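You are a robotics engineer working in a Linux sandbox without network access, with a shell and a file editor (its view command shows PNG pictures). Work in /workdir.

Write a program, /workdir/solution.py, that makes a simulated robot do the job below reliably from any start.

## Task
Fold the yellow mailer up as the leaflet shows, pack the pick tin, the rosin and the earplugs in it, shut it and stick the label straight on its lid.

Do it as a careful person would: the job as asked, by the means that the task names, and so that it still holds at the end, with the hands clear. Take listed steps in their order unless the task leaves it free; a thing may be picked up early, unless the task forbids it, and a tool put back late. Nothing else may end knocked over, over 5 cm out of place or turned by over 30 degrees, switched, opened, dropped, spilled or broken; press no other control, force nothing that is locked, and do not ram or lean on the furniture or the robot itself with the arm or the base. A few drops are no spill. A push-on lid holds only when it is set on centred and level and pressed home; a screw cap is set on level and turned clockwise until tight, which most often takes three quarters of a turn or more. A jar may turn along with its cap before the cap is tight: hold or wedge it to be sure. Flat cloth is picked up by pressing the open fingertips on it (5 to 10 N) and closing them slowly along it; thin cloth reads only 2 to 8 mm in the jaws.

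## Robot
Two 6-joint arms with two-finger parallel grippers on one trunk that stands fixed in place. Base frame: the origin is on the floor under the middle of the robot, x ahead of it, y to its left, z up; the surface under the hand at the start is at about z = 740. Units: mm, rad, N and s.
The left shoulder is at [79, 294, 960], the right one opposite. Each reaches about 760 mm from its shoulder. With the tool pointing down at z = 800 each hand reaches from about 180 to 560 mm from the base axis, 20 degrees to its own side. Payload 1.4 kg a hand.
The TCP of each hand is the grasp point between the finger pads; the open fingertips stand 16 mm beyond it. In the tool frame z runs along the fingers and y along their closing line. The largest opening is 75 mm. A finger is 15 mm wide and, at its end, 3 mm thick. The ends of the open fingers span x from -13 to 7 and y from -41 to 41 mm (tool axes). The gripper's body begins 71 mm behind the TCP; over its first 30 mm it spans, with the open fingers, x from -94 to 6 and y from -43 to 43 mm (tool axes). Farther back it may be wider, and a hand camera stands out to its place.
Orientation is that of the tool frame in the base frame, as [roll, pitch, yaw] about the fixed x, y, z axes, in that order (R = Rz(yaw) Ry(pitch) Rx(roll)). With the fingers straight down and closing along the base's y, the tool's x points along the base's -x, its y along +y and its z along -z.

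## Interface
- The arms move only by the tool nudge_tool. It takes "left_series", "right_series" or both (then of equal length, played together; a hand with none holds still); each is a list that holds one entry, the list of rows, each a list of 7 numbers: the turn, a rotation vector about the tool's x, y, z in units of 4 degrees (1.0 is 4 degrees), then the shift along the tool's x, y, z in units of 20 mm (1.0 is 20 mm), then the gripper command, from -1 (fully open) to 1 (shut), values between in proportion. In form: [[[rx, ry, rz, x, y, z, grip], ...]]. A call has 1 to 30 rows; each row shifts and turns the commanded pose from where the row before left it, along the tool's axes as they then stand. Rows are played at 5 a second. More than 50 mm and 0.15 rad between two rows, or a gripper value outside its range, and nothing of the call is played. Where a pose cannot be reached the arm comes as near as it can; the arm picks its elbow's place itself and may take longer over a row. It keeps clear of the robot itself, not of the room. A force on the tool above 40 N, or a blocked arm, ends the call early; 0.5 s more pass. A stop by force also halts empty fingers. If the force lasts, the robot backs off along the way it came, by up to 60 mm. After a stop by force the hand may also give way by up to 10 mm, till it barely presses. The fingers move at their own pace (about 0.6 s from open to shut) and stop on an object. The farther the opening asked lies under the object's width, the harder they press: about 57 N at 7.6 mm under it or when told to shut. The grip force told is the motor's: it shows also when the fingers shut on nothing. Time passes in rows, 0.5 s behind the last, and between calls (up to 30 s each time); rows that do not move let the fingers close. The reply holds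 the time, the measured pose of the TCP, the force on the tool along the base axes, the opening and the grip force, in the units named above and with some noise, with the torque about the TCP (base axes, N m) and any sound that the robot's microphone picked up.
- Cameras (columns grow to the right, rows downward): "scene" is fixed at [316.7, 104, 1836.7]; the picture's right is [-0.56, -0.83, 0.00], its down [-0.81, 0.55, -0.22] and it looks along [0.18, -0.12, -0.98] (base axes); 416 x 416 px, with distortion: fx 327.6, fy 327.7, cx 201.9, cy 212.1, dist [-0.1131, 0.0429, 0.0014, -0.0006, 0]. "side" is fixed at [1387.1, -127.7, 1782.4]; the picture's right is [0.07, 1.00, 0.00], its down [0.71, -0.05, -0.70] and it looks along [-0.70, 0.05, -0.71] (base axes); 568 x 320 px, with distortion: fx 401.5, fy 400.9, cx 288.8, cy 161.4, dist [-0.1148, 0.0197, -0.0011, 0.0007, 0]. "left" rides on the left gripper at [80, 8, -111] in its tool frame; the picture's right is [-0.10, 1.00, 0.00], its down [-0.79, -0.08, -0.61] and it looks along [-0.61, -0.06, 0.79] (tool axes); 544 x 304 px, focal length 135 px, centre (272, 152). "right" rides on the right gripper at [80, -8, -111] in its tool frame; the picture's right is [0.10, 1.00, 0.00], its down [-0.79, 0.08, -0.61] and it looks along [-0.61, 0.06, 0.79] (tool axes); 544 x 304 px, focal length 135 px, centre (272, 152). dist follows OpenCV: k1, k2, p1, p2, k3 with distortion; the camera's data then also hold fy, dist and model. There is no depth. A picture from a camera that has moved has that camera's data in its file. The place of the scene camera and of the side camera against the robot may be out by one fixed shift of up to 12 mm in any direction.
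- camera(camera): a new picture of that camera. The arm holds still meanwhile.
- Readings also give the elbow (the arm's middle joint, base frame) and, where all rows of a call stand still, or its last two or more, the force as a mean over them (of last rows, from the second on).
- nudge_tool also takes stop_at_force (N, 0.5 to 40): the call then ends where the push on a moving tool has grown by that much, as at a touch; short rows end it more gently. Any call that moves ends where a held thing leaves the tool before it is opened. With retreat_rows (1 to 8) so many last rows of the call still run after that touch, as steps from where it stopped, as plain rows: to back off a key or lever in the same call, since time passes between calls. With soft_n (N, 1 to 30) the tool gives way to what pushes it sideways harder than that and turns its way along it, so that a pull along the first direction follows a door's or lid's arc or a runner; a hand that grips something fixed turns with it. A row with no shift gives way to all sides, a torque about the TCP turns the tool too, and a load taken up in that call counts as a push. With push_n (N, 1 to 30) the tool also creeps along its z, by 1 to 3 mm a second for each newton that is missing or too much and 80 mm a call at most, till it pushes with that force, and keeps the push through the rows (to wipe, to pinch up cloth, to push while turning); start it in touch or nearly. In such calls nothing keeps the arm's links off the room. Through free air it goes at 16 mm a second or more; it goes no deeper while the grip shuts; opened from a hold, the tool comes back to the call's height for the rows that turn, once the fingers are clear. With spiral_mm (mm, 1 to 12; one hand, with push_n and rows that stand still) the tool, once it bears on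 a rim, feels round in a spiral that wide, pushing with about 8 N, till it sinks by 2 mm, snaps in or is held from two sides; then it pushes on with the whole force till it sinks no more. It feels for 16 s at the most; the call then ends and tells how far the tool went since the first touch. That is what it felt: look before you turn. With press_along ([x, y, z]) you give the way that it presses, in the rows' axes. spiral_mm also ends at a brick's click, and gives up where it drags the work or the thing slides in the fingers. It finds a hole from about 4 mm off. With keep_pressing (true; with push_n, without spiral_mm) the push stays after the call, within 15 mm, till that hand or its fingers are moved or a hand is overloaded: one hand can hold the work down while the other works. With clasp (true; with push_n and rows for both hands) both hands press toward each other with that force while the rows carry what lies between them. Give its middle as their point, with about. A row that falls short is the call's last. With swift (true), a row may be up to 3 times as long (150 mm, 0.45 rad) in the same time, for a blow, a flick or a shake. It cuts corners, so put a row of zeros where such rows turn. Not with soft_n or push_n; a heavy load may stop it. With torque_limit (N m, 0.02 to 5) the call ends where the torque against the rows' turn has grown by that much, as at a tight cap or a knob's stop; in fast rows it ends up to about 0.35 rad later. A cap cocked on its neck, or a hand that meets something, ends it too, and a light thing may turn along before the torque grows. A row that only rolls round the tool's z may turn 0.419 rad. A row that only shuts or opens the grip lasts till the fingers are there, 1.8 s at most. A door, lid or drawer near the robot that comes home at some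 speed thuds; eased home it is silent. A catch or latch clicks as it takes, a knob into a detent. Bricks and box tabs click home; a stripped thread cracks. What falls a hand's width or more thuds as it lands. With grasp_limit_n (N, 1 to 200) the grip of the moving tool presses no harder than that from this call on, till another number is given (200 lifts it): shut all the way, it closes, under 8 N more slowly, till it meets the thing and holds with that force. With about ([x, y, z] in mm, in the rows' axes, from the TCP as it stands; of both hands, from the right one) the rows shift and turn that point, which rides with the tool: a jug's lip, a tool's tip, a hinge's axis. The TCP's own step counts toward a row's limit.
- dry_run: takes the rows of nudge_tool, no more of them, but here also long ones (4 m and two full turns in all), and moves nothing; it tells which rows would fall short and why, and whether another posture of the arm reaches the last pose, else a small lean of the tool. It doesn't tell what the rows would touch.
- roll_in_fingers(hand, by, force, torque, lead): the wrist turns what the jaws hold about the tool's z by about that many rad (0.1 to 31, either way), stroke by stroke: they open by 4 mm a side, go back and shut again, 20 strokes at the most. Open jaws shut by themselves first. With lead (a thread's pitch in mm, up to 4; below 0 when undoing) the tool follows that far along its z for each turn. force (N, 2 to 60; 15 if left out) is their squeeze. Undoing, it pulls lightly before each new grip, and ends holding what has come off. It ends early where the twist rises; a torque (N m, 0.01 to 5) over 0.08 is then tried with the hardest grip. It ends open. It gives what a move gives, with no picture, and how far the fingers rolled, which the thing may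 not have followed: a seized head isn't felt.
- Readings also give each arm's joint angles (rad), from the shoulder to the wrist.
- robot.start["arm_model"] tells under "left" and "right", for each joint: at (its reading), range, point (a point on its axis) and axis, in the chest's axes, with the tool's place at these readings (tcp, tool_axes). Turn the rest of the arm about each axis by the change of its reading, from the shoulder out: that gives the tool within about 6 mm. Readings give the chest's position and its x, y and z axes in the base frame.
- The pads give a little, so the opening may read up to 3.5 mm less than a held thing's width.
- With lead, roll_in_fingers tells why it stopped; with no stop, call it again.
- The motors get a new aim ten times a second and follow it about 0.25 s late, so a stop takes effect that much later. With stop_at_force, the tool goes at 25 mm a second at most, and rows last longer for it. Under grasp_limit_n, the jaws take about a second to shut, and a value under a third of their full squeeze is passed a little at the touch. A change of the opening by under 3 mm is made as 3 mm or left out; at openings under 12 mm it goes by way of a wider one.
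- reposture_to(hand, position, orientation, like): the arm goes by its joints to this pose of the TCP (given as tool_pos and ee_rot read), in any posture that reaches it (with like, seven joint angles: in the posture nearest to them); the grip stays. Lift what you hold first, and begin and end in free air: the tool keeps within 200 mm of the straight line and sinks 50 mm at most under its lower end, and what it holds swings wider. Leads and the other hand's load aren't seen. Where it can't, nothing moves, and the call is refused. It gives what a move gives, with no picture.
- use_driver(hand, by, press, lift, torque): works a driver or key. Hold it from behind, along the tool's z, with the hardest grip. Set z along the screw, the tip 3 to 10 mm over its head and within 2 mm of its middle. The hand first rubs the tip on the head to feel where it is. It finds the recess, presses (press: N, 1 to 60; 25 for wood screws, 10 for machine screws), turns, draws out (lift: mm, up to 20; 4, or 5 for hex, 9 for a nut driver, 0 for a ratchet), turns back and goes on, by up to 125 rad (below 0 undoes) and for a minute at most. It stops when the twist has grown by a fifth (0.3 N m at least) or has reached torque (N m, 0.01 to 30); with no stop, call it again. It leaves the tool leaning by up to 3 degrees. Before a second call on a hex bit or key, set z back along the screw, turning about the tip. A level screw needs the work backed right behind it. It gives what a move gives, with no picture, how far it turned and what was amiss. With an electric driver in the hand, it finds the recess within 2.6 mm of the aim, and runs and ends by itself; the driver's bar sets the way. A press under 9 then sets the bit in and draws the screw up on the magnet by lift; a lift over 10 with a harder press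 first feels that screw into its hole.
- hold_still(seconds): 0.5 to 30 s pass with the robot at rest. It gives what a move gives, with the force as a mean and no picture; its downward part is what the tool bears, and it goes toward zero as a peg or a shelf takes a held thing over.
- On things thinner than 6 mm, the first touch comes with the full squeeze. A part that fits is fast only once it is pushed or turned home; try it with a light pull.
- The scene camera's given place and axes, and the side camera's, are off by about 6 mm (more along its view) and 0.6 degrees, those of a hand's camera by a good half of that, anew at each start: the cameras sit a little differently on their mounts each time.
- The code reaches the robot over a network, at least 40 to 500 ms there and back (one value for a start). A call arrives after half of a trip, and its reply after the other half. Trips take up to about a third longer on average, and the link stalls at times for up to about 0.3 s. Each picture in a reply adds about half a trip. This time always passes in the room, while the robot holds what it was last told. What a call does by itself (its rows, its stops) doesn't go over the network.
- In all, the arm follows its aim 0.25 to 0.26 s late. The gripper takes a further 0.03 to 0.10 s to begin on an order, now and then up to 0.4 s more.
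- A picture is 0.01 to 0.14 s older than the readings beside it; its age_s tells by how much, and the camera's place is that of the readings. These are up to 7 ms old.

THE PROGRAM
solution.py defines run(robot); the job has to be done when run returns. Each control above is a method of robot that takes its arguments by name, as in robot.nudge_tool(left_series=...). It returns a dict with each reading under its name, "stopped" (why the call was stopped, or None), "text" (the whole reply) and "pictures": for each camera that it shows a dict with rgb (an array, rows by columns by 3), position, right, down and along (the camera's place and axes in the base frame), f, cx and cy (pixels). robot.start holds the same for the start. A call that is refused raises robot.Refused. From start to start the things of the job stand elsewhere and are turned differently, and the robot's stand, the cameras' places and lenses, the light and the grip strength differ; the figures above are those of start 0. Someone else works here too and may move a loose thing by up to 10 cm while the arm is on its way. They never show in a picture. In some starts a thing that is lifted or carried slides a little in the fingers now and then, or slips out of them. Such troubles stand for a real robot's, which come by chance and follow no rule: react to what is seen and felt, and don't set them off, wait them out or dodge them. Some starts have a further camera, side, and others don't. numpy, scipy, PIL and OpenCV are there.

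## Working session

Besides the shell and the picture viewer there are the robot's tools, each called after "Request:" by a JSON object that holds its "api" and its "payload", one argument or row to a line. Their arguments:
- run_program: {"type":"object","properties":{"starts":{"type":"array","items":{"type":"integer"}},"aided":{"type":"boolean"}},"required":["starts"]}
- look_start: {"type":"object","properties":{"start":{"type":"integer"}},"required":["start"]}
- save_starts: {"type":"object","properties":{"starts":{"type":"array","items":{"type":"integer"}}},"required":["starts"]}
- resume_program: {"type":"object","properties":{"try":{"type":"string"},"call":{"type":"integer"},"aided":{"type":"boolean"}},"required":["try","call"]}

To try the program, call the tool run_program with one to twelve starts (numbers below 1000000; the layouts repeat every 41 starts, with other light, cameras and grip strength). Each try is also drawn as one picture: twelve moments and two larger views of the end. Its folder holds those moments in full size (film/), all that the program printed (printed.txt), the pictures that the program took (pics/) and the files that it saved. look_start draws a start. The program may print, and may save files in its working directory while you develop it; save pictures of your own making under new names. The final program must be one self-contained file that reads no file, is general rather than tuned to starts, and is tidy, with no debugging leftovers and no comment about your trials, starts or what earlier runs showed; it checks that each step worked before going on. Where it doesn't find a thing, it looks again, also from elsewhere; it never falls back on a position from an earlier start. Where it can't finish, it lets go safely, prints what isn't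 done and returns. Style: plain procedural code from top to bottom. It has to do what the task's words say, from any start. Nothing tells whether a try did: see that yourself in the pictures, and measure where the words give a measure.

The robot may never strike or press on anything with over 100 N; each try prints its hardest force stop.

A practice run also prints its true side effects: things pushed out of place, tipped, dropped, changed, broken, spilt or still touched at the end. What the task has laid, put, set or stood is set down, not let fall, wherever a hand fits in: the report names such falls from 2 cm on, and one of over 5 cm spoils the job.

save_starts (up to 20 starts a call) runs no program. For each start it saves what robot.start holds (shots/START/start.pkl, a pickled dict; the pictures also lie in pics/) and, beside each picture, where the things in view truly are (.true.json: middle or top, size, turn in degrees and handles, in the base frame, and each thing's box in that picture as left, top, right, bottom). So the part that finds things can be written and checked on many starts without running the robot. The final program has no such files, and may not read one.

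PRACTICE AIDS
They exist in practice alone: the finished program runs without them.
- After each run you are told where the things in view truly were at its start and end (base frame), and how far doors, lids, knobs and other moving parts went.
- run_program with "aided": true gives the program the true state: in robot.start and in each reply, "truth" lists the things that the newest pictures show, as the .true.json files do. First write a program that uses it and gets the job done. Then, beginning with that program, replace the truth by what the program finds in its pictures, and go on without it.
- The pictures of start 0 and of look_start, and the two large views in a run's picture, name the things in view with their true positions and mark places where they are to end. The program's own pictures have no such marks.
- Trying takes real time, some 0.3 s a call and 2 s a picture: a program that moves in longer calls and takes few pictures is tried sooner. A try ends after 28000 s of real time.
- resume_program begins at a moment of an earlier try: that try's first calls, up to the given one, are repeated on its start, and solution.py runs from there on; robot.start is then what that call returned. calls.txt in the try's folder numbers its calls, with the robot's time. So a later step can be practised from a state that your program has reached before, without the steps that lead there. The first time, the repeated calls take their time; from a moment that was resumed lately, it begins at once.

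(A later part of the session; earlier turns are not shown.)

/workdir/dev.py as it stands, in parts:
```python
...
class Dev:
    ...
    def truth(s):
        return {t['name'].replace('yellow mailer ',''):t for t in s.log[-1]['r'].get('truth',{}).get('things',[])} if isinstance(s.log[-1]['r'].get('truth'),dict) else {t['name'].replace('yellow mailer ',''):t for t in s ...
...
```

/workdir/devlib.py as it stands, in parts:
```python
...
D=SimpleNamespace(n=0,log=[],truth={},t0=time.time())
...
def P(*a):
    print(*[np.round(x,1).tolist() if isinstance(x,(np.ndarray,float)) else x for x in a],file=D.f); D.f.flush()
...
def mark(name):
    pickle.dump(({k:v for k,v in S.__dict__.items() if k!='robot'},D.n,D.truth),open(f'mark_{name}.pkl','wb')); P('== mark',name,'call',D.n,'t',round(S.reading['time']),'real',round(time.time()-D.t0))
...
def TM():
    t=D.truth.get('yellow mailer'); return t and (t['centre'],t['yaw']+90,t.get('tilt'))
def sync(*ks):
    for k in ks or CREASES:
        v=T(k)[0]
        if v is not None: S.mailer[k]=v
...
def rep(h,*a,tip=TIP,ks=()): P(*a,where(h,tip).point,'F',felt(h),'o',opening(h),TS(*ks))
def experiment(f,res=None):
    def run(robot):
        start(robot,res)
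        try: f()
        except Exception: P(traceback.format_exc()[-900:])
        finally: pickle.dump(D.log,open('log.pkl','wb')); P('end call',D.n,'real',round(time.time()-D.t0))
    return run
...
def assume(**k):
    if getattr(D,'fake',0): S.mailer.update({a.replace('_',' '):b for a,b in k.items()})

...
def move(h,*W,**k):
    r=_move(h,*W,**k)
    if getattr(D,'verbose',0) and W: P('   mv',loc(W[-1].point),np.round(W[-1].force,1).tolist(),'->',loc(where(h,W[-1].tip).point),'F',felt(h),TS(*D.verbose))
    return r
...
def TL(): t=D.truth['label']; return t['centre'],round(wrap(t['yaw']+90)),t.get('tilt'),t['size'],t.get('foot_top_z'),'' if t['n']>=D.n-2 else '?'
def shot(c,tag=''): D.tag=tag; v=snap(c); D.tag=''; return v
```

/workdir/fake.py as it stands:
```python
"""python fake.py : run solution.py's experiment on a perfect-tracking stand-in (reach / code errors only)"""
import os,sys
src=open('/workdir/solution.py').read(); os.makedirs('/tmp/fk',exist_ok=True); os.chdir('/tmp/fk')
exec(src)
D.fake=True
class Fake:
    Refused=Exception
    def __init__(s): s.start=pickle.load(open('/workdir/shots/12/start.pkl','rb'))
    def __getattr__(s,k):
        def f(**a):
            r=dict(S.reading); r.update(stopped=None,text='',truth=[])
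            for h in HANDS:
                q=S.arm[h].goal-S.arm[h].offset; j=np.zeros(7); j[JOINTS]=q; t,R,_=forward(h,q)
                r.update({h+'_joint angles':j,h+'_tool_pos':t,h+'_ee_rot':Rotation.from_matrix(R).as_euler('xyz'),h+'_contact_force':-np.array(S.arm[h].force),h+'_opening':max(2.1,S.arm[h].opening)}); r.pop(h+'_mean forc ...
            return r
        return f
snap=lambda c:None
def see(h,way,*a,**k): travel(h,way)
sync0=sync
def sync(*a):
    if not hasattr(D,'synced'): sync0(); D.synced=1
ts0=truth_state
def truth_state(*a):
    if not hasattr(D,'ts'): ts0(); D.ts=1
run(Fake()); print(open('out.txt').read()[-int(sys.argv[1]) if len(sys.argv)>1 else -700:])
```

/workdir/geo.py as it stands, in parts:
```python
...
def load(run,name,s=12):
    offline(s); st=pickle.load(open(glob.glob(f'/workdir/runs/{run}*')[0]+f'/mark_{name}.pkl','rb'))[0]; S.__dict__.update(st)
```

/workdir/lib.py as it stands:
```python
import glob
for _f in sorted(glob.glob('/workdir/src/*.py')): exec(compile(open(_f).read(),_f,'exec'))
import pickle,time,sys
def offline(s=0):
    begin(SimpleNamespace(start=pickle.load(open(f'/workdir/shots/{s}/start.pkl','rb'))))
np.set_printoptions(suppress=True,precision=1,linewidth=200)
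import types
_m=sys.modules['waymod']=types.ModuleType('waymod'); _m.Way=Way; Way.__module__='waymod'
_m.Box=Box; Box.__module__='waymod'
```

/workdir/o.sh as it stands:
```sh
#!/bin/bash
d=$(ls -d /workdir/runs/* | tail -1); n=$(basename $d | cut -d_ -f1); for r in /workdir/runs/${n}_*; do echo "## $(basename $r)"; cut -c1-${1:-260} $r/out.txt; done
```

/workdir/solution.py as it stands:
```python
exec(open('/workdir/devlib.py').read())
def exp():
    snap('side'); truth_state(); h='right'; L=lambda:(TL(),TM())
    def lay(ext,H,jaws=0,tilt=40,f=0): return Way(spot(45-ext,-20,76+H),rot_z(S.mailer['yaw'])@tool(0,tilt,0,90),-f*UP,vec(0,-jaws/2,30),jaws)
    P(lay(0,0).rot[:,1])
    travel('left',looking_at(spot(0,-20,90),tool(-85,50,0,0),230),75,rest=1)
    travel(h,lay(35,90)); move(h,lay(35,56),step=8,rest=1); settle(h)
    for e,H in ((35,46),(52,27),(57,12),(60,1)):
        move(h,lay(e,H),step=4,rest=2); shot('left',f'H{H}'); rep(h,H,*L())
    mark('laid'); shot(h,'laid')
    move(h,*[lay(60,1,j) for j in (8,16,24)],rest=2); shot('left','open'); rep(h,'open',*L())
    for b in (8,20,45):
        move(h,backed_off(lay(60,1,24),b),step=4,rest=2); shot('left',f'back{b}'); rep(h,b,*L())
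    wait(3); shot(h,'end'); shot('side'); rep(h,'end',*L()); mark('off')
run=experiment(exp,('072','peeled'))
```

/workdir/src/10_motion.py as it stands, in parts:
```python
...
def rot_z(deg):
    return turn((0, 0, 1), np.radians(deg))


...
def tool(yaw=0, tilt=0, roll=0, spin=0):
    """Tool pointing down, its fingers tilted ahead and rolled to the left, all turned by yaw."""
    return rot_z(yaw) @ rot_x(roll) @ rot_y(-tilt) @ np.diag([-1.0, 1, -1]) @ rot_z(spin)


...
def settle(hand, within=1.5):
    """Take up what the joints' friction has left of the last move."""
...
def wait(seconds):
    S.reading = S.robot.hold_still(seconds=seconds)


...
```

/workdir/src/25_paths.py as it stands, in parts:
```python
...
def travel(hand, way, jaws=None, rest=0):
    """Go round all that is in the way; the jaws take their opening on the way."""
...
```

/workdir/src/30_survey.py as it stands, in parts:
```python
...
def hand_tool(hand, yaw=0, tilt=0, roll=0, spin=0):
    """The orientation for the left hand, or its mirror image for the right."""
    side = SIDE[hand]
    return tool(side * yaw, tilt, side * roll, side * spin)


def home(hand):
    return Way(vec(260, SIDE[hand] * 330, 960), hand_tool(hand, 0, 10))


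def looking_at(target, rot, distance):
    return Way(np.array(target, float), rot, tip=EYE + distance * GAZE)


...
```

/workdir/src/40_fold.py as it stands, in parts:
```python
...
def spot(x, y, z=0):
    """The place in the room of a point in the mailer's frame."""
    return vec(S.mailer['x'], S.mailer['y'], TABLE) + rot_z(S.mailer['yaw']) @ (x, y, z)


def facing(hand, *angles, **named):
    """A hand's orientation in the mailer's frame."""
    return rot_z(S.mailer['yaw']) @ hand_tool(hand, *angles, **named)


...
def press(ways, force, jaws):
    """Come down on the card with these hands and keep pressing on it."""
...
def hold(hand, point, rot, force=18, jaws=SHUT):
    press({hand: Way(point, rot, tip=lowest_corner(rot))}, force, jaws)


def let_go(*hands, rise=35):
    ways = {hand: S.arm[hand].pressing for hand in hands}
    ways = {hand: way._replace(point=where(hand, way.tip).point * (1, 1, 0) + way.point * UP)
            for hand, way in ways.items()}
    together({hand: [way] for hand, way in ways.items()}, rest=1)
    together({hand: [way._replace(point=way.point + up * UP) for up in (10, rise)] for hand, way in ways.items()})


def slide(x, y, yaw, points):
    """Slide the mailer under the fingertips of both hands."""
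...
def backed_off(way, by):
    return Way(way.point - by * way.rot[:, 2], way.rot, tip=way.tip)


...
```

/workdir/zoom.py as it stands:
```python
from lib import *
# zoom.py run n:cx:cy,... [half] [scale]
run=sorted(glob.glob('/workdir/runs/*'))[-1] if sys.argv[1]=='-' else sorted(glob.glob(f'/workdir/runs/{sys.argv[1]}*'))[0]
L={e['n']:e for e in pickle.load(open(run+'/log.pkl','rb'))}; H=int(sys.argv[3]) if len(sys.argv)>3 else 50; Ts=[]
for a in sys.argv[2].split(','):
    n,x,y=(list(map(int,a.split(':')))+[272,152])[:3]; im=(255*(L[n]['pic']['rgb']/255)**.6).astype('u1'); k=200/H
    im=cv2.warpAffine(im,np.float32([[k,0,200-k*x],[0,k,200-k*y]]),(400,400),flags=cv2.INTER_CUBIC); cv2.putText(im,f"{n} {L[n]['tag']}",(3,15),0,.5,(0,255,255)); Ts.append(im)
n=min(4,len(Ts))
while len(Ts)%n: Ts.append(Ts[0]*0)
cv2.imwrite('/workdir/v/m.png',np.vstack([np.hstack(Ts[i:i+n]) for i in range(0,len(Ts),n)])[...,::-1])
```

```bash
cd /workdir; python - <<'E'
s=open('solution.py').read()
s=s.replace("    P(lay(0,0).rot[:,1])\n","""    w=lambda d,f:Way(spot(0,0,75)+(d*.6,-d,0),rot_z(S.mailer['yaw']+d)@hand_tool('left',-90,10),-f*UP)
    press({'left':w(0,0)},6,75); move('left',*[w(d,6) for d in range(0,36,4)],rest=1); move('left',w(32,0),backed_off(w(32,0),40)); snap('side'); truth_state(); P(TM()); assume(x=378,y=-26,yaw=25)
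""").replace("tool(-85,50,0,0),230","tool(-70,45,0,0),240")
open('solution.py','w').write(s)
E
python fake.py 300
```

```text
, '?') ([351.0, 9.0, 741.0], -5.0, 0) [345.6, -63.2, 871.4] F [-0.0, -0.0, -0.0] o 24 
end ([342.0, -366.0, 879.0], -12, 54, [64.0, 90.0, 0.0], [843.0, 915.0], '?') ([351.0, 9.0, 741.0], -5.0, 0) [345.6, -63.2, 871.4] F [-0.0, -0.0, -0.0] o 24 
== mark off call 526 t 1050 real 1
end call 526 real 1
```

Request:
{"api": "resume_program", "payload": {
  "try": "072_start12",
  "call": 509,
  "aided": true
}}

```text
start 12: the program ran to its end; ended at 1068 s after 8 calls; force stops 1, the hardest at 40 N; side effects: merch label is still touched; picture: runs/073_start12/film.png
truly, at the start (base frame, mm): yellow mailer middle [334.0, 1.0, 741.0], turned -89.0 degrees; pick tin middle [260.0, 361.0, 748.0], turned -108.0 degrees; yellow mailer inside top [338.0, 1.0, 743.0], turned -89.0 degrees; rosin middle [469.0, 374.0, 748.0], turned -80.0 degrees; earplugs middle [374.0, 350.0, 748.0], turned -97.0 degrees; label middle [342.0, -362.0, 815.0], turned -102.0 degrees; yellow mailer left inner wall middle [330.0, 221.0, 741.0], turned to 0.0 degrees (shut 90.0, open 0.0); yellow mailer left wall top middle [330.0, 181.0, 741.0], turned to 0.0 degrees (shut 90.0, open 0.0); yellow mailer front wall middle [238.0, -1.0, 741.0], turned to 0.0 degrees (shut 90.0, open 0.0); yellow mailer right front ear middle [241.0, -128.0, 741.0], turned to -0.0 degrees (shut 90.0, open 0.0); yellow mailer left outer wall middle [331.0, 141.0, 741.0], turned to -0.0 degrees (shut 90.0, open 0.0); yellow mailer right outer wall middle [336.0, -140.0, 741.0], turned to -0.0 degrees (shut 90.0, open 0.0); yellow mailer left back ear middle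 [426.0, 129.0, 741.0], turned to 0.0 degrees (shut 90.0, open 0.0); yellow mailer right wall top middle [337.0, -180.0, 741.0], turned to 0.0 degrees (shut 90.0, open 0.0); yellow mailer back wall middle [430.0, 2.0, 741.0], turned to -0.0 degrees (shut 90.0, open 0.0); yellow mailer left front ear middle [237.0, 125.0, 741.0], turned to -0.0 degrees (shut 90.0, open 0.0)
truly, at the end (base frame, mm): pick tin middle [260.0, 361.0, 748.0], turned -108.0 degrees; rosin middle [469.0, 374.0, 748.0], turned -80.0 degrees; earplugs middle [374.0, 350.0, 748.0], turned -97.0 degrees; label middle [342.0, -366.0, 881.0], turned -101.0 degrees; yellow mailer left wall top middle [362.0, 108.0, 816.0], turned to 80.1 degrees (shut 90.0, open 0.0); yellow mailer left outer wall middle [362.0, 111.0, 779.0], turned to 89.7 degrees (shut 90.0, open 0.0); yellow mailer lid middle [353.0, 8.0, 813.0], turned to 91.5 degrees (shut 90.0, open 0.0); yellow mailer front wall middle [293.0, 13.0, 778.0], turned to 89.4 degrees (shut 90.0, open 0.0); yellow mailer tuck flap middle [296.0, 13.0, 777.0], turned to 88.2 degrees (shut 90.0, open 0.0); yellow mailer back wall middle [411.0, 2.0, 779.0], turned to 90.8 degrees (shut 90.0, open 0.0); label feeder middle [379.0, -372.0, 777.0], turned -101.0 degrees; yellow mailer right wall top middle [343.0, -92.0, 816.0], turned to 79.3 degrees (shut 90.0, open 0.0); yellow mailer right inner wall middle [343.0, -88.0, 780.0], turned to 100.0 degrees (shut 90.0, open 0.0)
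truly, parts that move: yellow mailer left inner wall turns from 90 (shut) to 0 (open) degrees: 0 at the start, 0 to 99.3 on the way, 99.3 at the end; yellow mailer left wall top turns from 90 (shut) to 0 (open) degrees: 0 at the start, 0 to 80.1 on the way, 80.1 at the end; yellow mailer front wall turns from 90 (shut) to 0 (open) degrees: 0 at the start, 0 to 89.4 on the way, 89.4 at the end; yellow mailer right front ear turns from 90 (shut) to 0 (open) degrees: -0 at the start, -0 to -0 on the way, -0 at the end; yellow mailer left outer wall turns from 90 (shut) to 0 (open) degrees: -0 at the start, -0 to 89.7 on the way, 89.7 at the end; yellow mailer right outer wall turns from 90 (shut) to 0 (open) degrees: -0 at the start, -0 to 89.7 on the way, 89.7 at the end; yellow mailer left back ear turns from 90 (shut) to 0 (open) degrees: 0 at the start, 0 to 0 on the way, 0 at the end; yellow mailer right wall top turns from 90 (shut) to 0 (open) degrees: 0 at the start, 0 to 79.3 on the way, 79.3 at the end
```

```bash
cd /workdir; ./o.sh 200; python - <<'E'
from lib import *
L=pickle.load(open(sorted(glob.glob('runs/*'))[-1]+'/log.pkl','rb')); import os
os.system('python zoom.py - '+','.join(f"{e['n']}:272:{150 if e['cam']=='left' else 110}" for e in L if e['cam'] in HANDS)+' 50')
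E
```

```text
## 073_start12
([351.0, 9.0, 741.0], -5.0, 0)
Traceback (most recent call last):
  File "<string>", line 55, in run
  File "solution.py", line 8, in exp
    travel(h,lay(35,90)); move(h,lay(35,56),step=8,rest=1); settle(h)
    ~~~~~~^^^^^^^^^^^^^^
  File "/workdir/src/25_paths.py", line 117, in travel
    raise GiveUp(f'the {hand} hand cannot reach {np.round(way.point)}')
<run_path>.GiveUp: the right hand cannot reach [366. -15. 906.]

end call 517 real 80Traceback (most recent call last):
  File "/workdir/zoom.py", line 6, in <module>
    n,x,y=(list(map(int,a.split(':')))+[272,152])[:3]; im=(255*(L[n]['pic']['rgb']/255)**.6).astype('u1'); k=200/H
                                                                ~^^^
KeyError: 50
```

View /workdir/v/m.png

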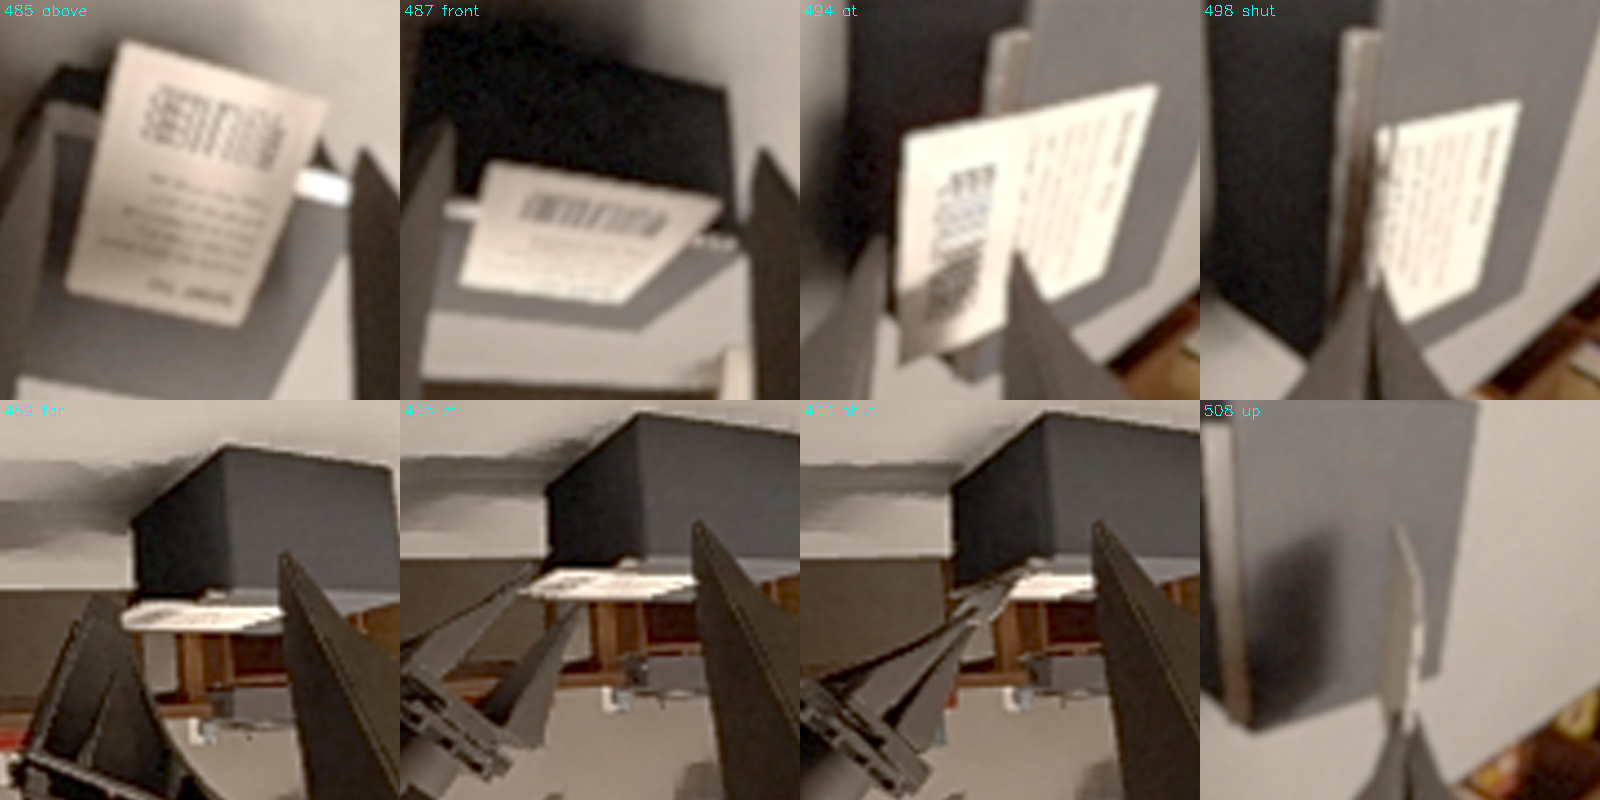

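```bash
cd /workdir; tail -9 runs/073_start12/calls.txt | cut -c1-250; ls runs/073_start12/film; cat runs/073_start12/solution.py | head -8
```

```text
509 1050.9 s camera
510 1051.2 s camera
511 1054.9 s nudge_tool
512 1056.0 s nudge_tool
513 1057.8 s nudge_tool
514 1060.5 s nudge_tool
515 1062.1 s nudge_tool
516 1062.3 s camera
517 1067.4 s nudge_tool
00_1010s.png
01_1010s.png
02_1010s.png
03_1067s.png
04_1067s.png
05_1067s.png
06_1067s.png
07_1067s.png
08_1067s.png
09_1068s.png
10_1068s.png
11_1068s.png
exec(open('/workdir/devlib.py').read())
def exp():
    snap('side'); truth_state(); h='right'; L=lambda:(TL(),TM())
    def lay(ext,H,jaws=0,tilt=40,f=0): return Way(spot(45-ext,-20,76+H),rot_z(S.mailer['yaw'])@tool(0,tilt,0,90),-f*UP,vec(0,-jaws/2,30),jaws)
    w=lambda d,f:Way(spot(0,0,75)+(d*.6,-d,0),rot_z(S.mailer['yaw']+d)@hand_tool('left',-90,10),-f*UP)
    press({'left':w(0,0)},6,75); move('left',*[w(d,6) for d in range(0,36,4)],rest=1); move('left',w(32,0),backed_off(w(32,0),40)); snap('side'); truth_state(); P(TM()); assume(x=378,y=-26,yaw=25)
    travel('left',looking_at(spot(0,-20,90),tool(-70,45,0,0),240),75,rest=1)
    travel(h,lay(35,90)); move(h,lay(35,56),step=8,rest=1); settle(h)
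```

View /workdir/runs/073_start12/film.png

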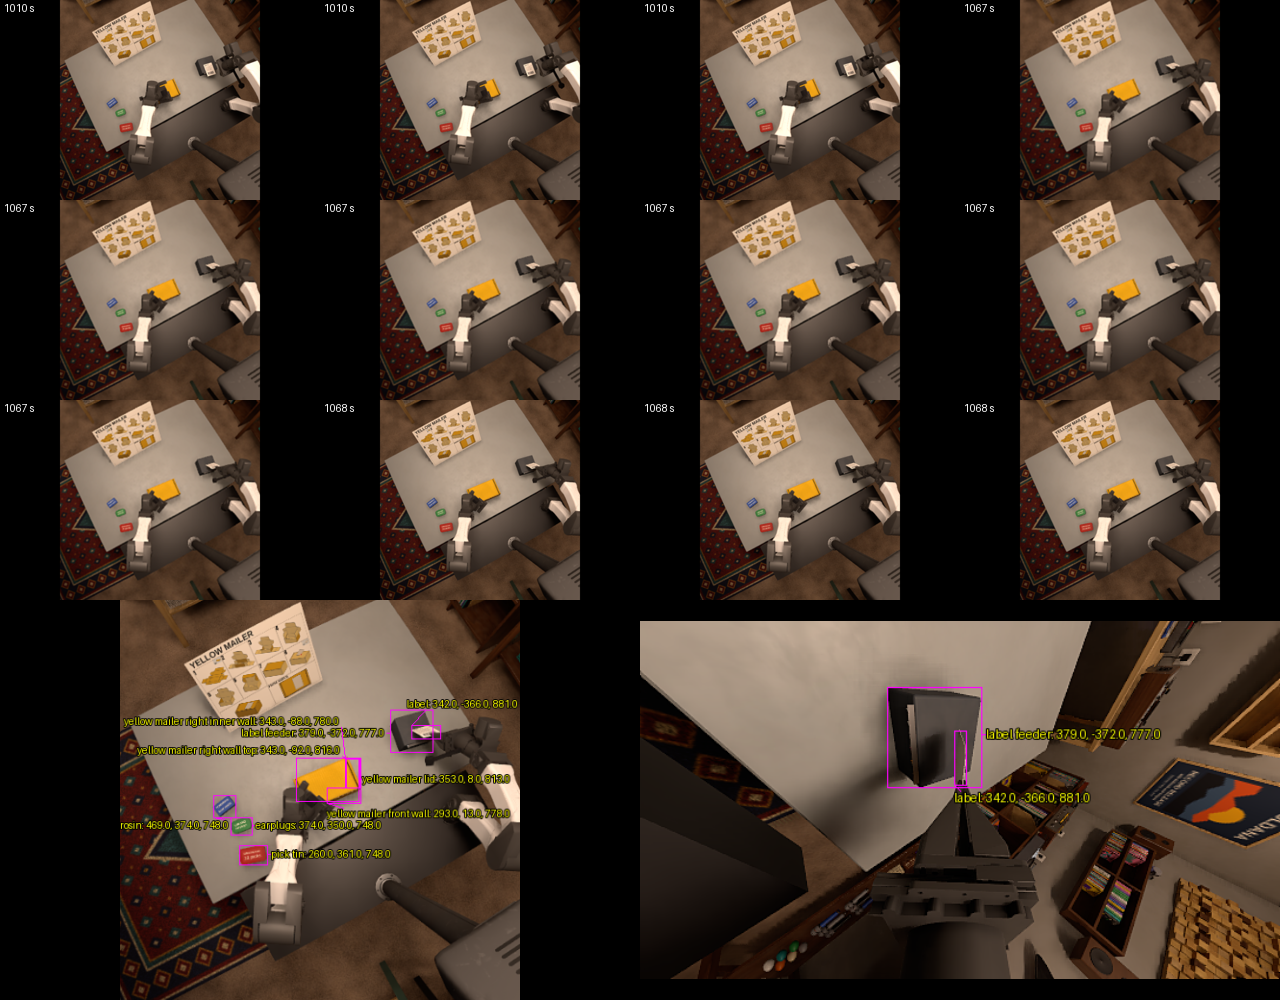

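```bash
cd /workdir
cat >> devlib.py <<'E'
def truth_lid():
    sync(); t=D.truth['lid']; a=t['axis']; yaw=np.degrees(np.arctan2(a[0],-a[1])); c=vec(*t['pivot'])-rot_z(yaw)@(59,0,0); S.mailer.update(x=c[0]+7.5+c[1]*.0175,y=c[1]-3.3,yaw=yaw-1); return np.round([c[0],c[1],yaw],1)
def label_on_lid():
    t=D.truth['lid']; a=t['axis']; yaw=np.degrees(np.arctan2(a[0],-a[1])); c=vec(*t['pivot'])-rot_z(yaw)@(59,0,0); l=TL()
    return (rot_z(-yaw)@(vec(*l[0])-c)).round(1).tolist(),round(l[1]-yaw,1),l[2],l[4],l[5],np.round([c[0],c[1],yaw],1).tolist()
def zoomall(H=50):
    os.system('cd /workdir; python zoom.py - '+','.join(f"{e['n']}:272:{150 if e['cam']=='left' else 110}" for e in pickle.load(open(sorted(glob.glob('/workdir/runs/*'))[-1]+'/log.pkl','rb')) if e['cam'] in HANDS)+f' {H}')
E
cat > solution.py <<'E'
exec(open('/workdir/devlib.py').read())
def exp():
    snap('side'); truth_lid(); h='right'
    slide(380,-35,27,{k:(0,SIDE[k]*75,74) for k in HANDS}); travel('left',looking_at(spot(0,-20,90),tool(-70,45,0,0),240),75,rest=1); snap('side'); P(truth_lid()); assume(x=380,y=-35,yaw=27)
    mid=vec(341,-368.3,815); R=rot_z(-11); rot=R@tool(0,40,0,90)
    def lift(a,jaws=34): return Way(mid+R@(-15-30*cos(a),0,30*sin(a)),rot,tip=vec(0,-jaws/2,-2),jaws=jaws)
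    g=lift(-14); travel(h,backed_off(g,45),34); move(h,g,step=8,rest=1); settle(h); shot(h,'at')
    move(h,*[lift(a) for a in range(-8,51,6)],step=4,rest=1); settle(h); shot(h,'raised'); rep(h,'raised',TL())
    move(h,*[lift(50,j) for j in (28,22,16,10,5,0)],rest=4); rep(h,'shut',TL()); shot(h,'shut')
    g=lift(50,0); move(h,*[g._replace(point=g.point+R@(a,0,u)) for a,u in ((2,12),(10,30),(22,50),(24,90))],step=4,rest=1); rep(h,'up',TL(),D.truth['label feeder']['centre']); mark('peeled')
    def lay(ext,H,jaws=0,tilt=40,f=0): return Way(spot(45-ext,-20,75+H),rot_z(S.mailer['yaw'])@tool(0,tilt,0,90),-f*UP,vec(0,-jaws/2,28),jaws)
    travel(h,lay(35,90)); move(h,lay(35,56),step=8,rest=1); settle(h)
    for e,H in ((35,46),(52,27),(57,12),(60,1)):
        move(h,lay(e,H),step=4,rest=2); shot('left',f'H{H}'); rep(h,H,label_on_lid())
    mark('laid'); shot(h,'laid')
    move(h,*[lay(60,1,j) for j in (8,16,24)],rest=2); shot('left','open'); rep(h,'open',label_on_lid())
    for b in (12,45):
        move(h,backed_off(lay(60,1,24),b),step=4,rest=2); shot('left',f'back{b}'); rep(h,b,label_on_lid())
    wait(3); shot(h,'end'); shot('side'); rep(h,'end',label_on_lid()); mark('off')
run=experiment(exp,('071','shut'))
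E
python fake.py 300
```

```text
float64(-4.9), 0, [814.0, 816.0], '?', [350.2, 8.3, -5.1]) [350.1, -72.7, 868.9] F [-0.0, -0.0, -0.0] o 24 
end ([23.3, -372.7, 0.0], np.float64(-4.9), 0, [814.0, 816.0], '?', [350.2, 8.3, -5.1]) [350.1, -72.7, 868.9] F [-0.0, -0.0, -0.0] o 24 
== mark off call 505 t 1014 real 0
end call 505 real 0
```

Request:
{"api": "resume_program", "payload": {
  "try": "071_start12",
  "call": 482,
  "aided": true
}}

```text
start 12: the program ran to its end; ended at 1091 s after 43 calls; force stops 0; side effects: merch label is still touched; merch mailer lid is still touched; picture: runs/074_start12/film.png
truly, at the start (base frame, mm): yellow mailer middle [334.0, 1.0, 741.0], turned -89.0 degrees; pick tin middle [260.0, 361.0, 748.0], turned -108.0 degrees; yellow mailer inside top [338.0, 1.0, 743.0], turned -89.0 degrees; rosin middle [469.0, 374.0, 748.0], turned -80.0 degrees; earplugs middle [374.0, 350.0, 748.0], turned -97.0 degrees; label middle [342.0, -362.0, 815.0], turned -102.0 degrees; yellow mailer left inner wall middle [330.0, 221.0, 741.0], turned to 0.0 degrees (shut 90.0, open 0.0); yellow mailer left wall top middle [330.0, 181.0, 741.0], turned to 0.0 degrees (shut 90.0, open 0.0); yellow mailer front wall middle [238.0, -1.0, 741.0], turned to 0.0 degrees (shut 90.0, open 0.0); yellow mailer right front ear middle [241.0, -128.0, 741.0], turned to -0.0 degrees (shut 90.0, open 0.0); yellow mailer left outer wall middle [331.0, 141.0, 741.0], turned to -0.0 degrees (shut 90.0, open 0.0); yellow mailer right outer wall middle [336.0, -140.0, 741.0], turned to -0.0 degrees (shut 90.0, open 0.0); yellow mailer left back ear middle [426.0, 129.0, 741.0], turned to 0.0 degrees (shut 90.0, open 0.0); yellow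 mailer right wall top middle [337.0, -180.0, 741.0], turned to 0.0 degrees (shut 90.0, open 0.0); yellow mailer back wall middle [430.0, 2.0, 741.0], turned to -0.0 degrees (shut 90.0, open 0.0); yellow mailer left front ear middle [237.0, 125.0, 741.0], turned to -0.0 degrees (shut 90.0, open 0.0)
truly, at the end (base frame, mm): pick tin middle [260.0, 361.0, 748.0], turned -108.0 degrees; rosin middle [469.0, 374.0, 748.0], turned -80.0 degrees; earplugs middle [374.0, 350.0, 748.0], turned -97.0 degrees; label middle [367.0, -62.0, 853.0], turned -80.0 degrees; yellow mailer left wall top middle [330.0, 53.0, 816.0], turned to 80.0 degrees (shut 90.0, open 0.0); yellow mailer left lid wing middle [333.0, 39.0, 791.0], turned to 92.6 degrees (shut 90.0, open 0.0); yellow mailer lid middle [349.0, -44.0, 833.0], turned to 87.7 degrees (shut 90.0, open 0.0); yellow mailer left inner wall middle [332.0, 43.0, 781.0], turned to 99.3 degrees (shut 90.0, open 0.0); yellow mailer left outer wall middle [331.0, 50.0, 778.0], turned to 89.7 degrees (shut 90.0, open 0.0); yellow mailer tuck flap middle [295.0, -60.0, 801.0], turned to 91.9 degrees (shut 90.0, open 0.0); yellow mailer right wall top middle [368.0, -141.0, 850.0], turned to 79.3 degrees (shut 90.0, open 0.0); yellow mailer front wall middle [292.0, -62.0, 795.0], turned to 89.4 degrees (shut 90.0, open 0.0); yellow mailer right inner wall middle [368.0, -143.0, 814.0], turned to 100.0 degrees (shut 90.0, open 0.0); yellow mailer right outer wall middle [370.0, -150.0, 813.0], turned to 89.7 degrees (shut 90.0, open 0.0); label feeder middle [377.0, -372.0, 777.0], turned -101.0 degrees
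truly, parts that move: yellow mailer left inner wall turns from 90 (shut) to 0 (open) degrees: 0 at the start, 0 to 99.3 on the way, 99.3 at the end; yellow mailer left wall top turns from 90 (shut) to 0 (open) degrees: 0 at the start, 0 to 80.1 on the way, 80 at the end; yellow mailer front wall turns from 90 (shut) to 0 (open) degrees: 0 at the start, 0 to 89.4 on the way, 89.4 at the end; yellow mailer right front ear turns from 90 (shut) to 0 (open) degrees: -0 at the start, -0 to -0 on the way, -0 at the end; yellow mailer left outer wall turns from 90 (shut) to 0 (open) degrees: -0 at the start, -0 to 89.7 on the way, 89.7 at the end; yellow mailer right outer wall turns from 90 (shut) to 0 (open) degrees: -0 at the start, -0 to 89.7 on the way, 89.7 at the end; yellow mailer left back ear turns from 90 (shut) to 0 (open) degrees: 0 at the start, 0 to 0 on the way, 0 at the end; yellow mailer right wall top turns from 90 (shut) to 0 (open) degrees: 0 at the start, 0 to 79.3 on the way, 79.3 at the end
```

```bash
cd /workdir; ./o.sh 200 | sed 's/np.float64//'; python -c "exec(open('devlib.py').read()); zoomall(55)"
```

```text
## 074_start12
[381.2, -22.8, 21.7]
raised ([345.0, -366.0, 827.0], -10, 0, [64.0, 90.0, 0.0], [815.0, 839.0], '') [328.2, -366.7, 835.0] F [0.3, 1.2, -1.3] o 34.0 
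shut ([346.0, -366.0, 827.0], -11, 0, [64.0, 90.0, 0.0], [815.0, 838.0], '') [315.2, -363.4, 826.1] F [-0.2, 0.1, 1.4] o 0.2 
up ([357.0, -370.0, 893.0], -11, 54, [64.0, 90.0, 0.0], [857.0, 929.0], '') [377.0, -372.0, 777.0] [340.5, -368.9, 916.4] F [0.1, -0.7, -0.8] o 0.2 
== mark peeled call 503 t 1061 real 67
46 ([22.1, -19.8, 32.0], (-0.7), 41, [817.0, 877.0], '', [381.2, -22.8, 21.7]) [392.7, -45.2, 867.0] F [0.1, 0.2, 1.4] o 0.2 
27 ([10.6, -21.6, 23.0], (-0.7), 25, [817.0, 858.0], '', [381.2, -22.8, 21.7]) [377.5, -52.9, 848.0] F [0.5, -0.3, 1.1] o 0.2 
12 ([7.4, -21.5, 15.0], (-0.7), 5, [817.0, 843.0], '', [381.2, -22.8, 21.7]) [373.2, -54.0, 833.5] F [0.5, -0.2, 1.0] o 0.2 
1 ([7.6, -21.9, 11.0], (-0.2), 2, [814.0, 837.0], '', [382.0, -22.3, 21.2]) [373.1, -53.8, 827.8] F [0.5, -0.9, 2.4] o 0.2 
== mark laid call 515 t 1078 real 114
open ([5.4, -22.1, 9.0], (-1.2), 2, [815.0, 834.0], '', [382.0, -20.3, 21.2]) [379.5, -51.8, 831.0] F [-1.8, -1.1, -0.2] o 23.6 
12 ([15.4, -22.2, 15.0], (0.1), 2, [815.0, 845.0], '', [364.7, -33.2, 13.9]) [370.0, -57.1, 840.9] F [1.4, 0.4, -1.5] o 23.6 
45 ([15.9, -22.1, 19.0], (-0.2), 12, [833.0, 875.0], '', [348.1, -43.5, 11.2]) [351.6, -63.4, 865.9] F [1.9, 0.9, -0.9] o 23.6 
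end ([15.2, -21.0, 21.0], (-1.1), 10, [832.0, 874.0], '', [348.1, -44.3, 11.1]) [350.9, -64.4, 864.8] F [1.5, 0.4, -1.0] o 23.6 
== mark off call 525 t 1090 real 151
end call 525 real 151
```

View /workdir/v/m.png

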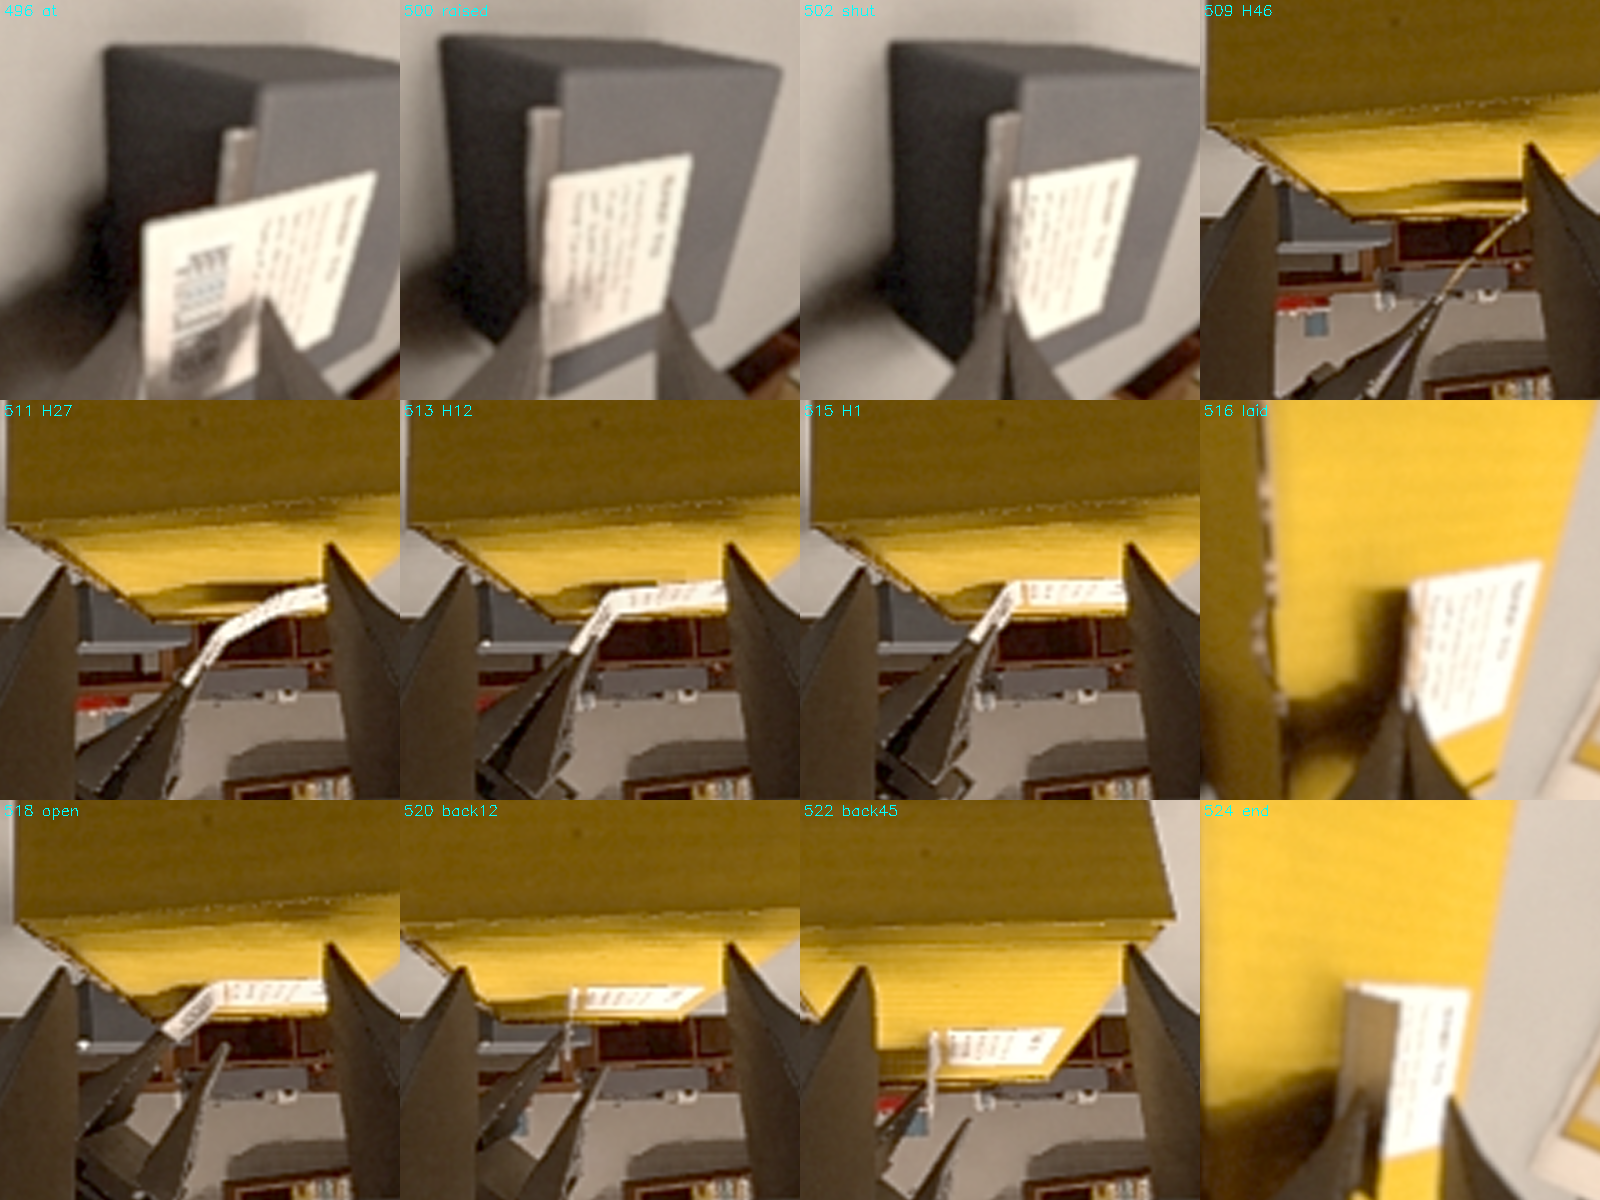

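```bash
cd /workdir
cat > solution.py <<'E'
exec(open('/workdir/devlib.py').read())
def exp():
    h='right'
    def lay(ext,H,jaws=0,tilt=40,f=0): return Way(spot(45-ext,-20,75+H),rot_z(S.mailer['yaw'])@tool(0,tilt,0,90),-f*UP,vec(0,-jaws/2,28),jaws)
    hold('left',spot(28,-8,75),facing('left',-75,42),12); rep('left','hold',label_on_lid()); shot('right')
    move(h,*[lay(60,1,j) for j in (8,16,24)],rest=2); shot('right','open'); rep(h,'open',label_on_lid())
    g=lay(60,1,24)
    for b,u in ((10,-2),(20,-3),(35,-3),(60,0)):
        move(h,g._replace(point=g.point+rot_z(S.mailer['yaw'])@(-b,0,u)),step=4,rest=2); shot('right',f'back{b}'); rep(h,b,label_on_lid())
    wait(2); shot('left','end'); rep(h,'end',label_on_lid()); mark('off')
    travel(h,home(h)); let_go('left')
    for x in (0,-30):
        hold('left',spot(x,-20,75),facing('left',-75,30),10); shot('left',str(x)); let_go('left'); rep('left',x,label_on_lid())
    travel('left',looking_at(spot(0,-20,76),tool(-60,0,0,0),200),75,rest=1); wait(5); shot('left','last'); P(label_on_lid(),D.truth['label']); mark('done')
run=experiment(exp,('074','laid'))
E
python fake.py 200
```

```text
 {'name': 'label', 'centre': [397.0, -40.0, 826.0], 'size': [64.0, 90.0, 0.0], 'yaw': -69.0, 'tilt': 2, 'foot_top_z': [814.0, 837.0], 'n': 515}
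== mark done call 539 t 1078 real 1
end call 539 real 1
```

Request:
{"api": "resume_program", "payload": {
  "try": "074_start12",
  "call": 515,
  "aided": true
}}

```text
start 12: the program ran to its end; ended at 1132 s after 34 calls; force stops 0; side effects: none; picture: runs/075_start12/film.png
truly, at the start (base frame, mm): yellow mailer middle [334.0, 1.0, 741.0], turned -89.0 degrees; pick tin middle [260.0, 361.0, 748.0], turned -108.0 degrees; yellow mailer inside top [338.0, 1.0, 743.0], turned -89.0 degrees; rosin middle [469.0, 374.0, 748.0], turned -80.0 degrees; earplugs middle [374.0, 350.0, 748.0], turned -97.0 degrees; label middle [342.0, -362.0, 815.0], turned -102.0 degrees; yellow mailer left inner wall middle [330.0, 221.0, 741.0], turned to 0.0 degrees (shut 90.0, open 0.0); yellow mailer left wall top middle [330.0, 181.0, 741.0], turned to 0.0 degrees (shut 90.0, open 0.0); yellow mailer front wall middle [238.0, -1.0, 741.0], turned to 0.0 degrees (shut 90.0, open 0.0); yellow mailer right front ear middle [241.0, -128.0, 741.0], turned to -0.0 degrees (shut 90.0, open 0.0); yellow mailer left outer wall middle [331.0, 141.0, 741.0], turned to -0.0 degrees (shut 90.0, open 0.0); yellow mailer right outer wall middle [336.0, -140.0, 741.0], turned to -0.0 degrees (shut 90.0, open 0.0); yellow mailer left back ear middle [426.0, 129.0, 741.0], turned to 0.0 degrees (shut 90.0, open 0.0); yellow mailer right wall top middle [337.0, -180.0, 741.0], turned to 0.0 degrees (shut 90.0, open 0.0); yellow mailer back wall middle [430.0, 2.0, 741.0], turned to -0.0 degrees (shut 90.0, open 0.0); yellow mailer left front ear middle [237.0, 125.0, 741.0], turned to -0.0 degrees (shut 90.0, open 0.0)
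truly, at the end (base frame, mm): pick tin middle [260.0, 361.0, 748.0], turned -108.0 degrees; rosin middle [469.0, 374.0, 748.0], turned -80.0 degrees; earplugs middle [374.0, 350.0, 748.0], turned -97.0 degrees; label middle [392.0, -42.0, 815.0], turned -70.0 degrees; yellow mailer lid middle [383.0, -22.0, 813.0], turned to 91.3 degrees (shut 90.0, open 0.0); yellow mailer left wall top middle [347.0, 71.0, 816.0], turned to 80.0 degrees (shut 90.0, open 0.0); yellow mailer front wall middle [328.0, -44.0, 778.0], turned to 89.4 degrees (shut 90.0, open 0.0); yellow mailer left lid wing middle [352.0, 63.0, 786.0], turned to 92.7 degrees (shut 90.0, open 0.0); yellow mailer left inner wall middle [348.0, 68.0, 780.0], turned to 99.3 degrees (shut 90.0, open 0.0); yellow mailer left outer wall middle [346.0, 74.0, 779.0], turned to 89.7 degrees (shut 90.0, open 0.0); yellow mailer back wall middle [437.0, -1.0, 779.0], turned to 91.0 degrees (shut 90.0, open 0.0); yellow mailer right wall top middle [419.0, -116.0, 816.0], turned to 79.3 degrees (shut 90.0, open 0.0); yellow mailer right inner wall middle [418.0, -112.0, 780.0], turned to 100.1 degrees (shut 90.0, open 0.0); yellow mailer right outer wall middle [420.0, -119.0, 779.0], turned to 89.7 degrees (shut 90.0, open 0.0); label feeder middle [377.0, -372.0, 777.0], turned -101.0 degrees
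truly, parts that move: yellow mailer left inner wall turns from 90 (shut) to 0 (open) degrees: 0 at the start, 0 to 99.3 on the way, 99.3 at the end; yellow mailer left wall top turns from 90 (shut) to 0 (open) degrees: 0 at the start, 0 to 80.1 on the way, 80 at the end; yellow mailer front wall turns from 90 (shut) to 0 (open) degrees: 0 at the start, 0 to 89.4 on the way, 89.4 at the end; yellow mailer right front ear turns from 90 (shut) to 0 (open) degrees: -0 at the start, -0 to -0 on the way, -0 at the end; yellow mailer left outer wall turns from 90 (shut) to 0 (open) degrees: -0 at the start, -0 to 89.7 on the way, 89.7 at the end; yellow mailer right outer wall turns from 90 (shut) to 0 (open) degrees: -0 at the start, -0 to 89.7 on the way, 89.7 at the end; yellow mailer left back ear turns from 90 (shut) to 0 (open) degrees: 0 at the start, 0 to 0 on the way, 0 at the end; yellow mailer right wall top turns from 90 (shut) to 0 (open) degrees: 0 at the start, 0 to 79.3 on the way, 79.3 at the end
```

```bash
cd /workdir; ./o.sh 300 | sed 's/np.float64//'; python -c "exec(open('devlib.py').read()); zoomall(60)"
```

```text
## 075_start12
hold ([7.6, -21.9, 11.0], (-0.2), 2, [814.0, 837.0], '', [382.0, -22.3, 21.2]) [411.7, -20.2, 817.1] F [-3.0, 4.3, 19.1] o 0.0 
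open ([5.8, -21.2, 9.0], (-1.2), 2, [814.0, 834.0], '', [382.0, -23.3, 21.2]) [379.6, -52.7, 831.1] F [-1.3, -0.3, -0.3] o 24.0 
10 ([3.5, -21.4, 6.0], (-1.2), 2, [814.0, 828.0], '', [382.0, -23.3, 21.2]) [370.4, -57.5, 832.6] F [1.5, 0.9, -0.7] o 24.0 
20 ([2.6, -21.1, 1.0], (-1.2), 2, [814.0, 817.0], '', [382.0, -23.3, 21.2]) [360.7, -59.9, 830.9] F [1.9, 0.6, -0.6] o 24.0 
35 ([2.6, -21.1, 1.0], (-1.2), 2, [814.0, 817.0], '', [382.0, -23.3, 21.2]) [347.6, -65.6, 829.6] F [1.7, 0.5, -0.8] o 24.0 
60 ([2.6, -21.1, 1.0], (-1.2), 2, [814.0, 817.0], '', [382.0, -23.3, 21.2]) [324.8, -73.3, 834.4] F [1.9, 0.7, -1.3] o 24.0 
end ([2.6, -21.1, 1.0], (-1.2), 2, [814.0, 817.0], '', [382.0, -23.3, 21.2]) [324.5, -73.5, 834.1] F [1.4, 0.7, -0.6] o 24.0 
== mark off call 531 t 1098 real 156
0 ([2.6, -21.1, 1.0], (-1.2), 2, [814.0, 817.0], '', [382.0, -23.3, 21.2]) [386.9, -38.2, 851.4] F [1.4, -0.4, -1.8] o 0.0 
-30 ([2.6, -21.1, 0.0], (-1.2), 2, [813.0, 817.0], '', [382.0, -23.3, 21.2]) [358.8, -49.6, 848.3] F [-1.8, 1.2, -1.0] o 0.0 
([2.6, -21.1, 0.0], (-1.2), 2, [813.0, 817.0], '', [382.0, -23.3, 21.2]) {'name': 'label', 'centre': [392.0, -42.0, 815.0], 'size': [64.0, 90.0, 0.0], 'yaw': -70.0, 'tilt': 2, 'foot_top_z': [813.0, 817.0], 'n': 549}
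== mark done call 549 t 1132 real 204
end call 549 real 204
```

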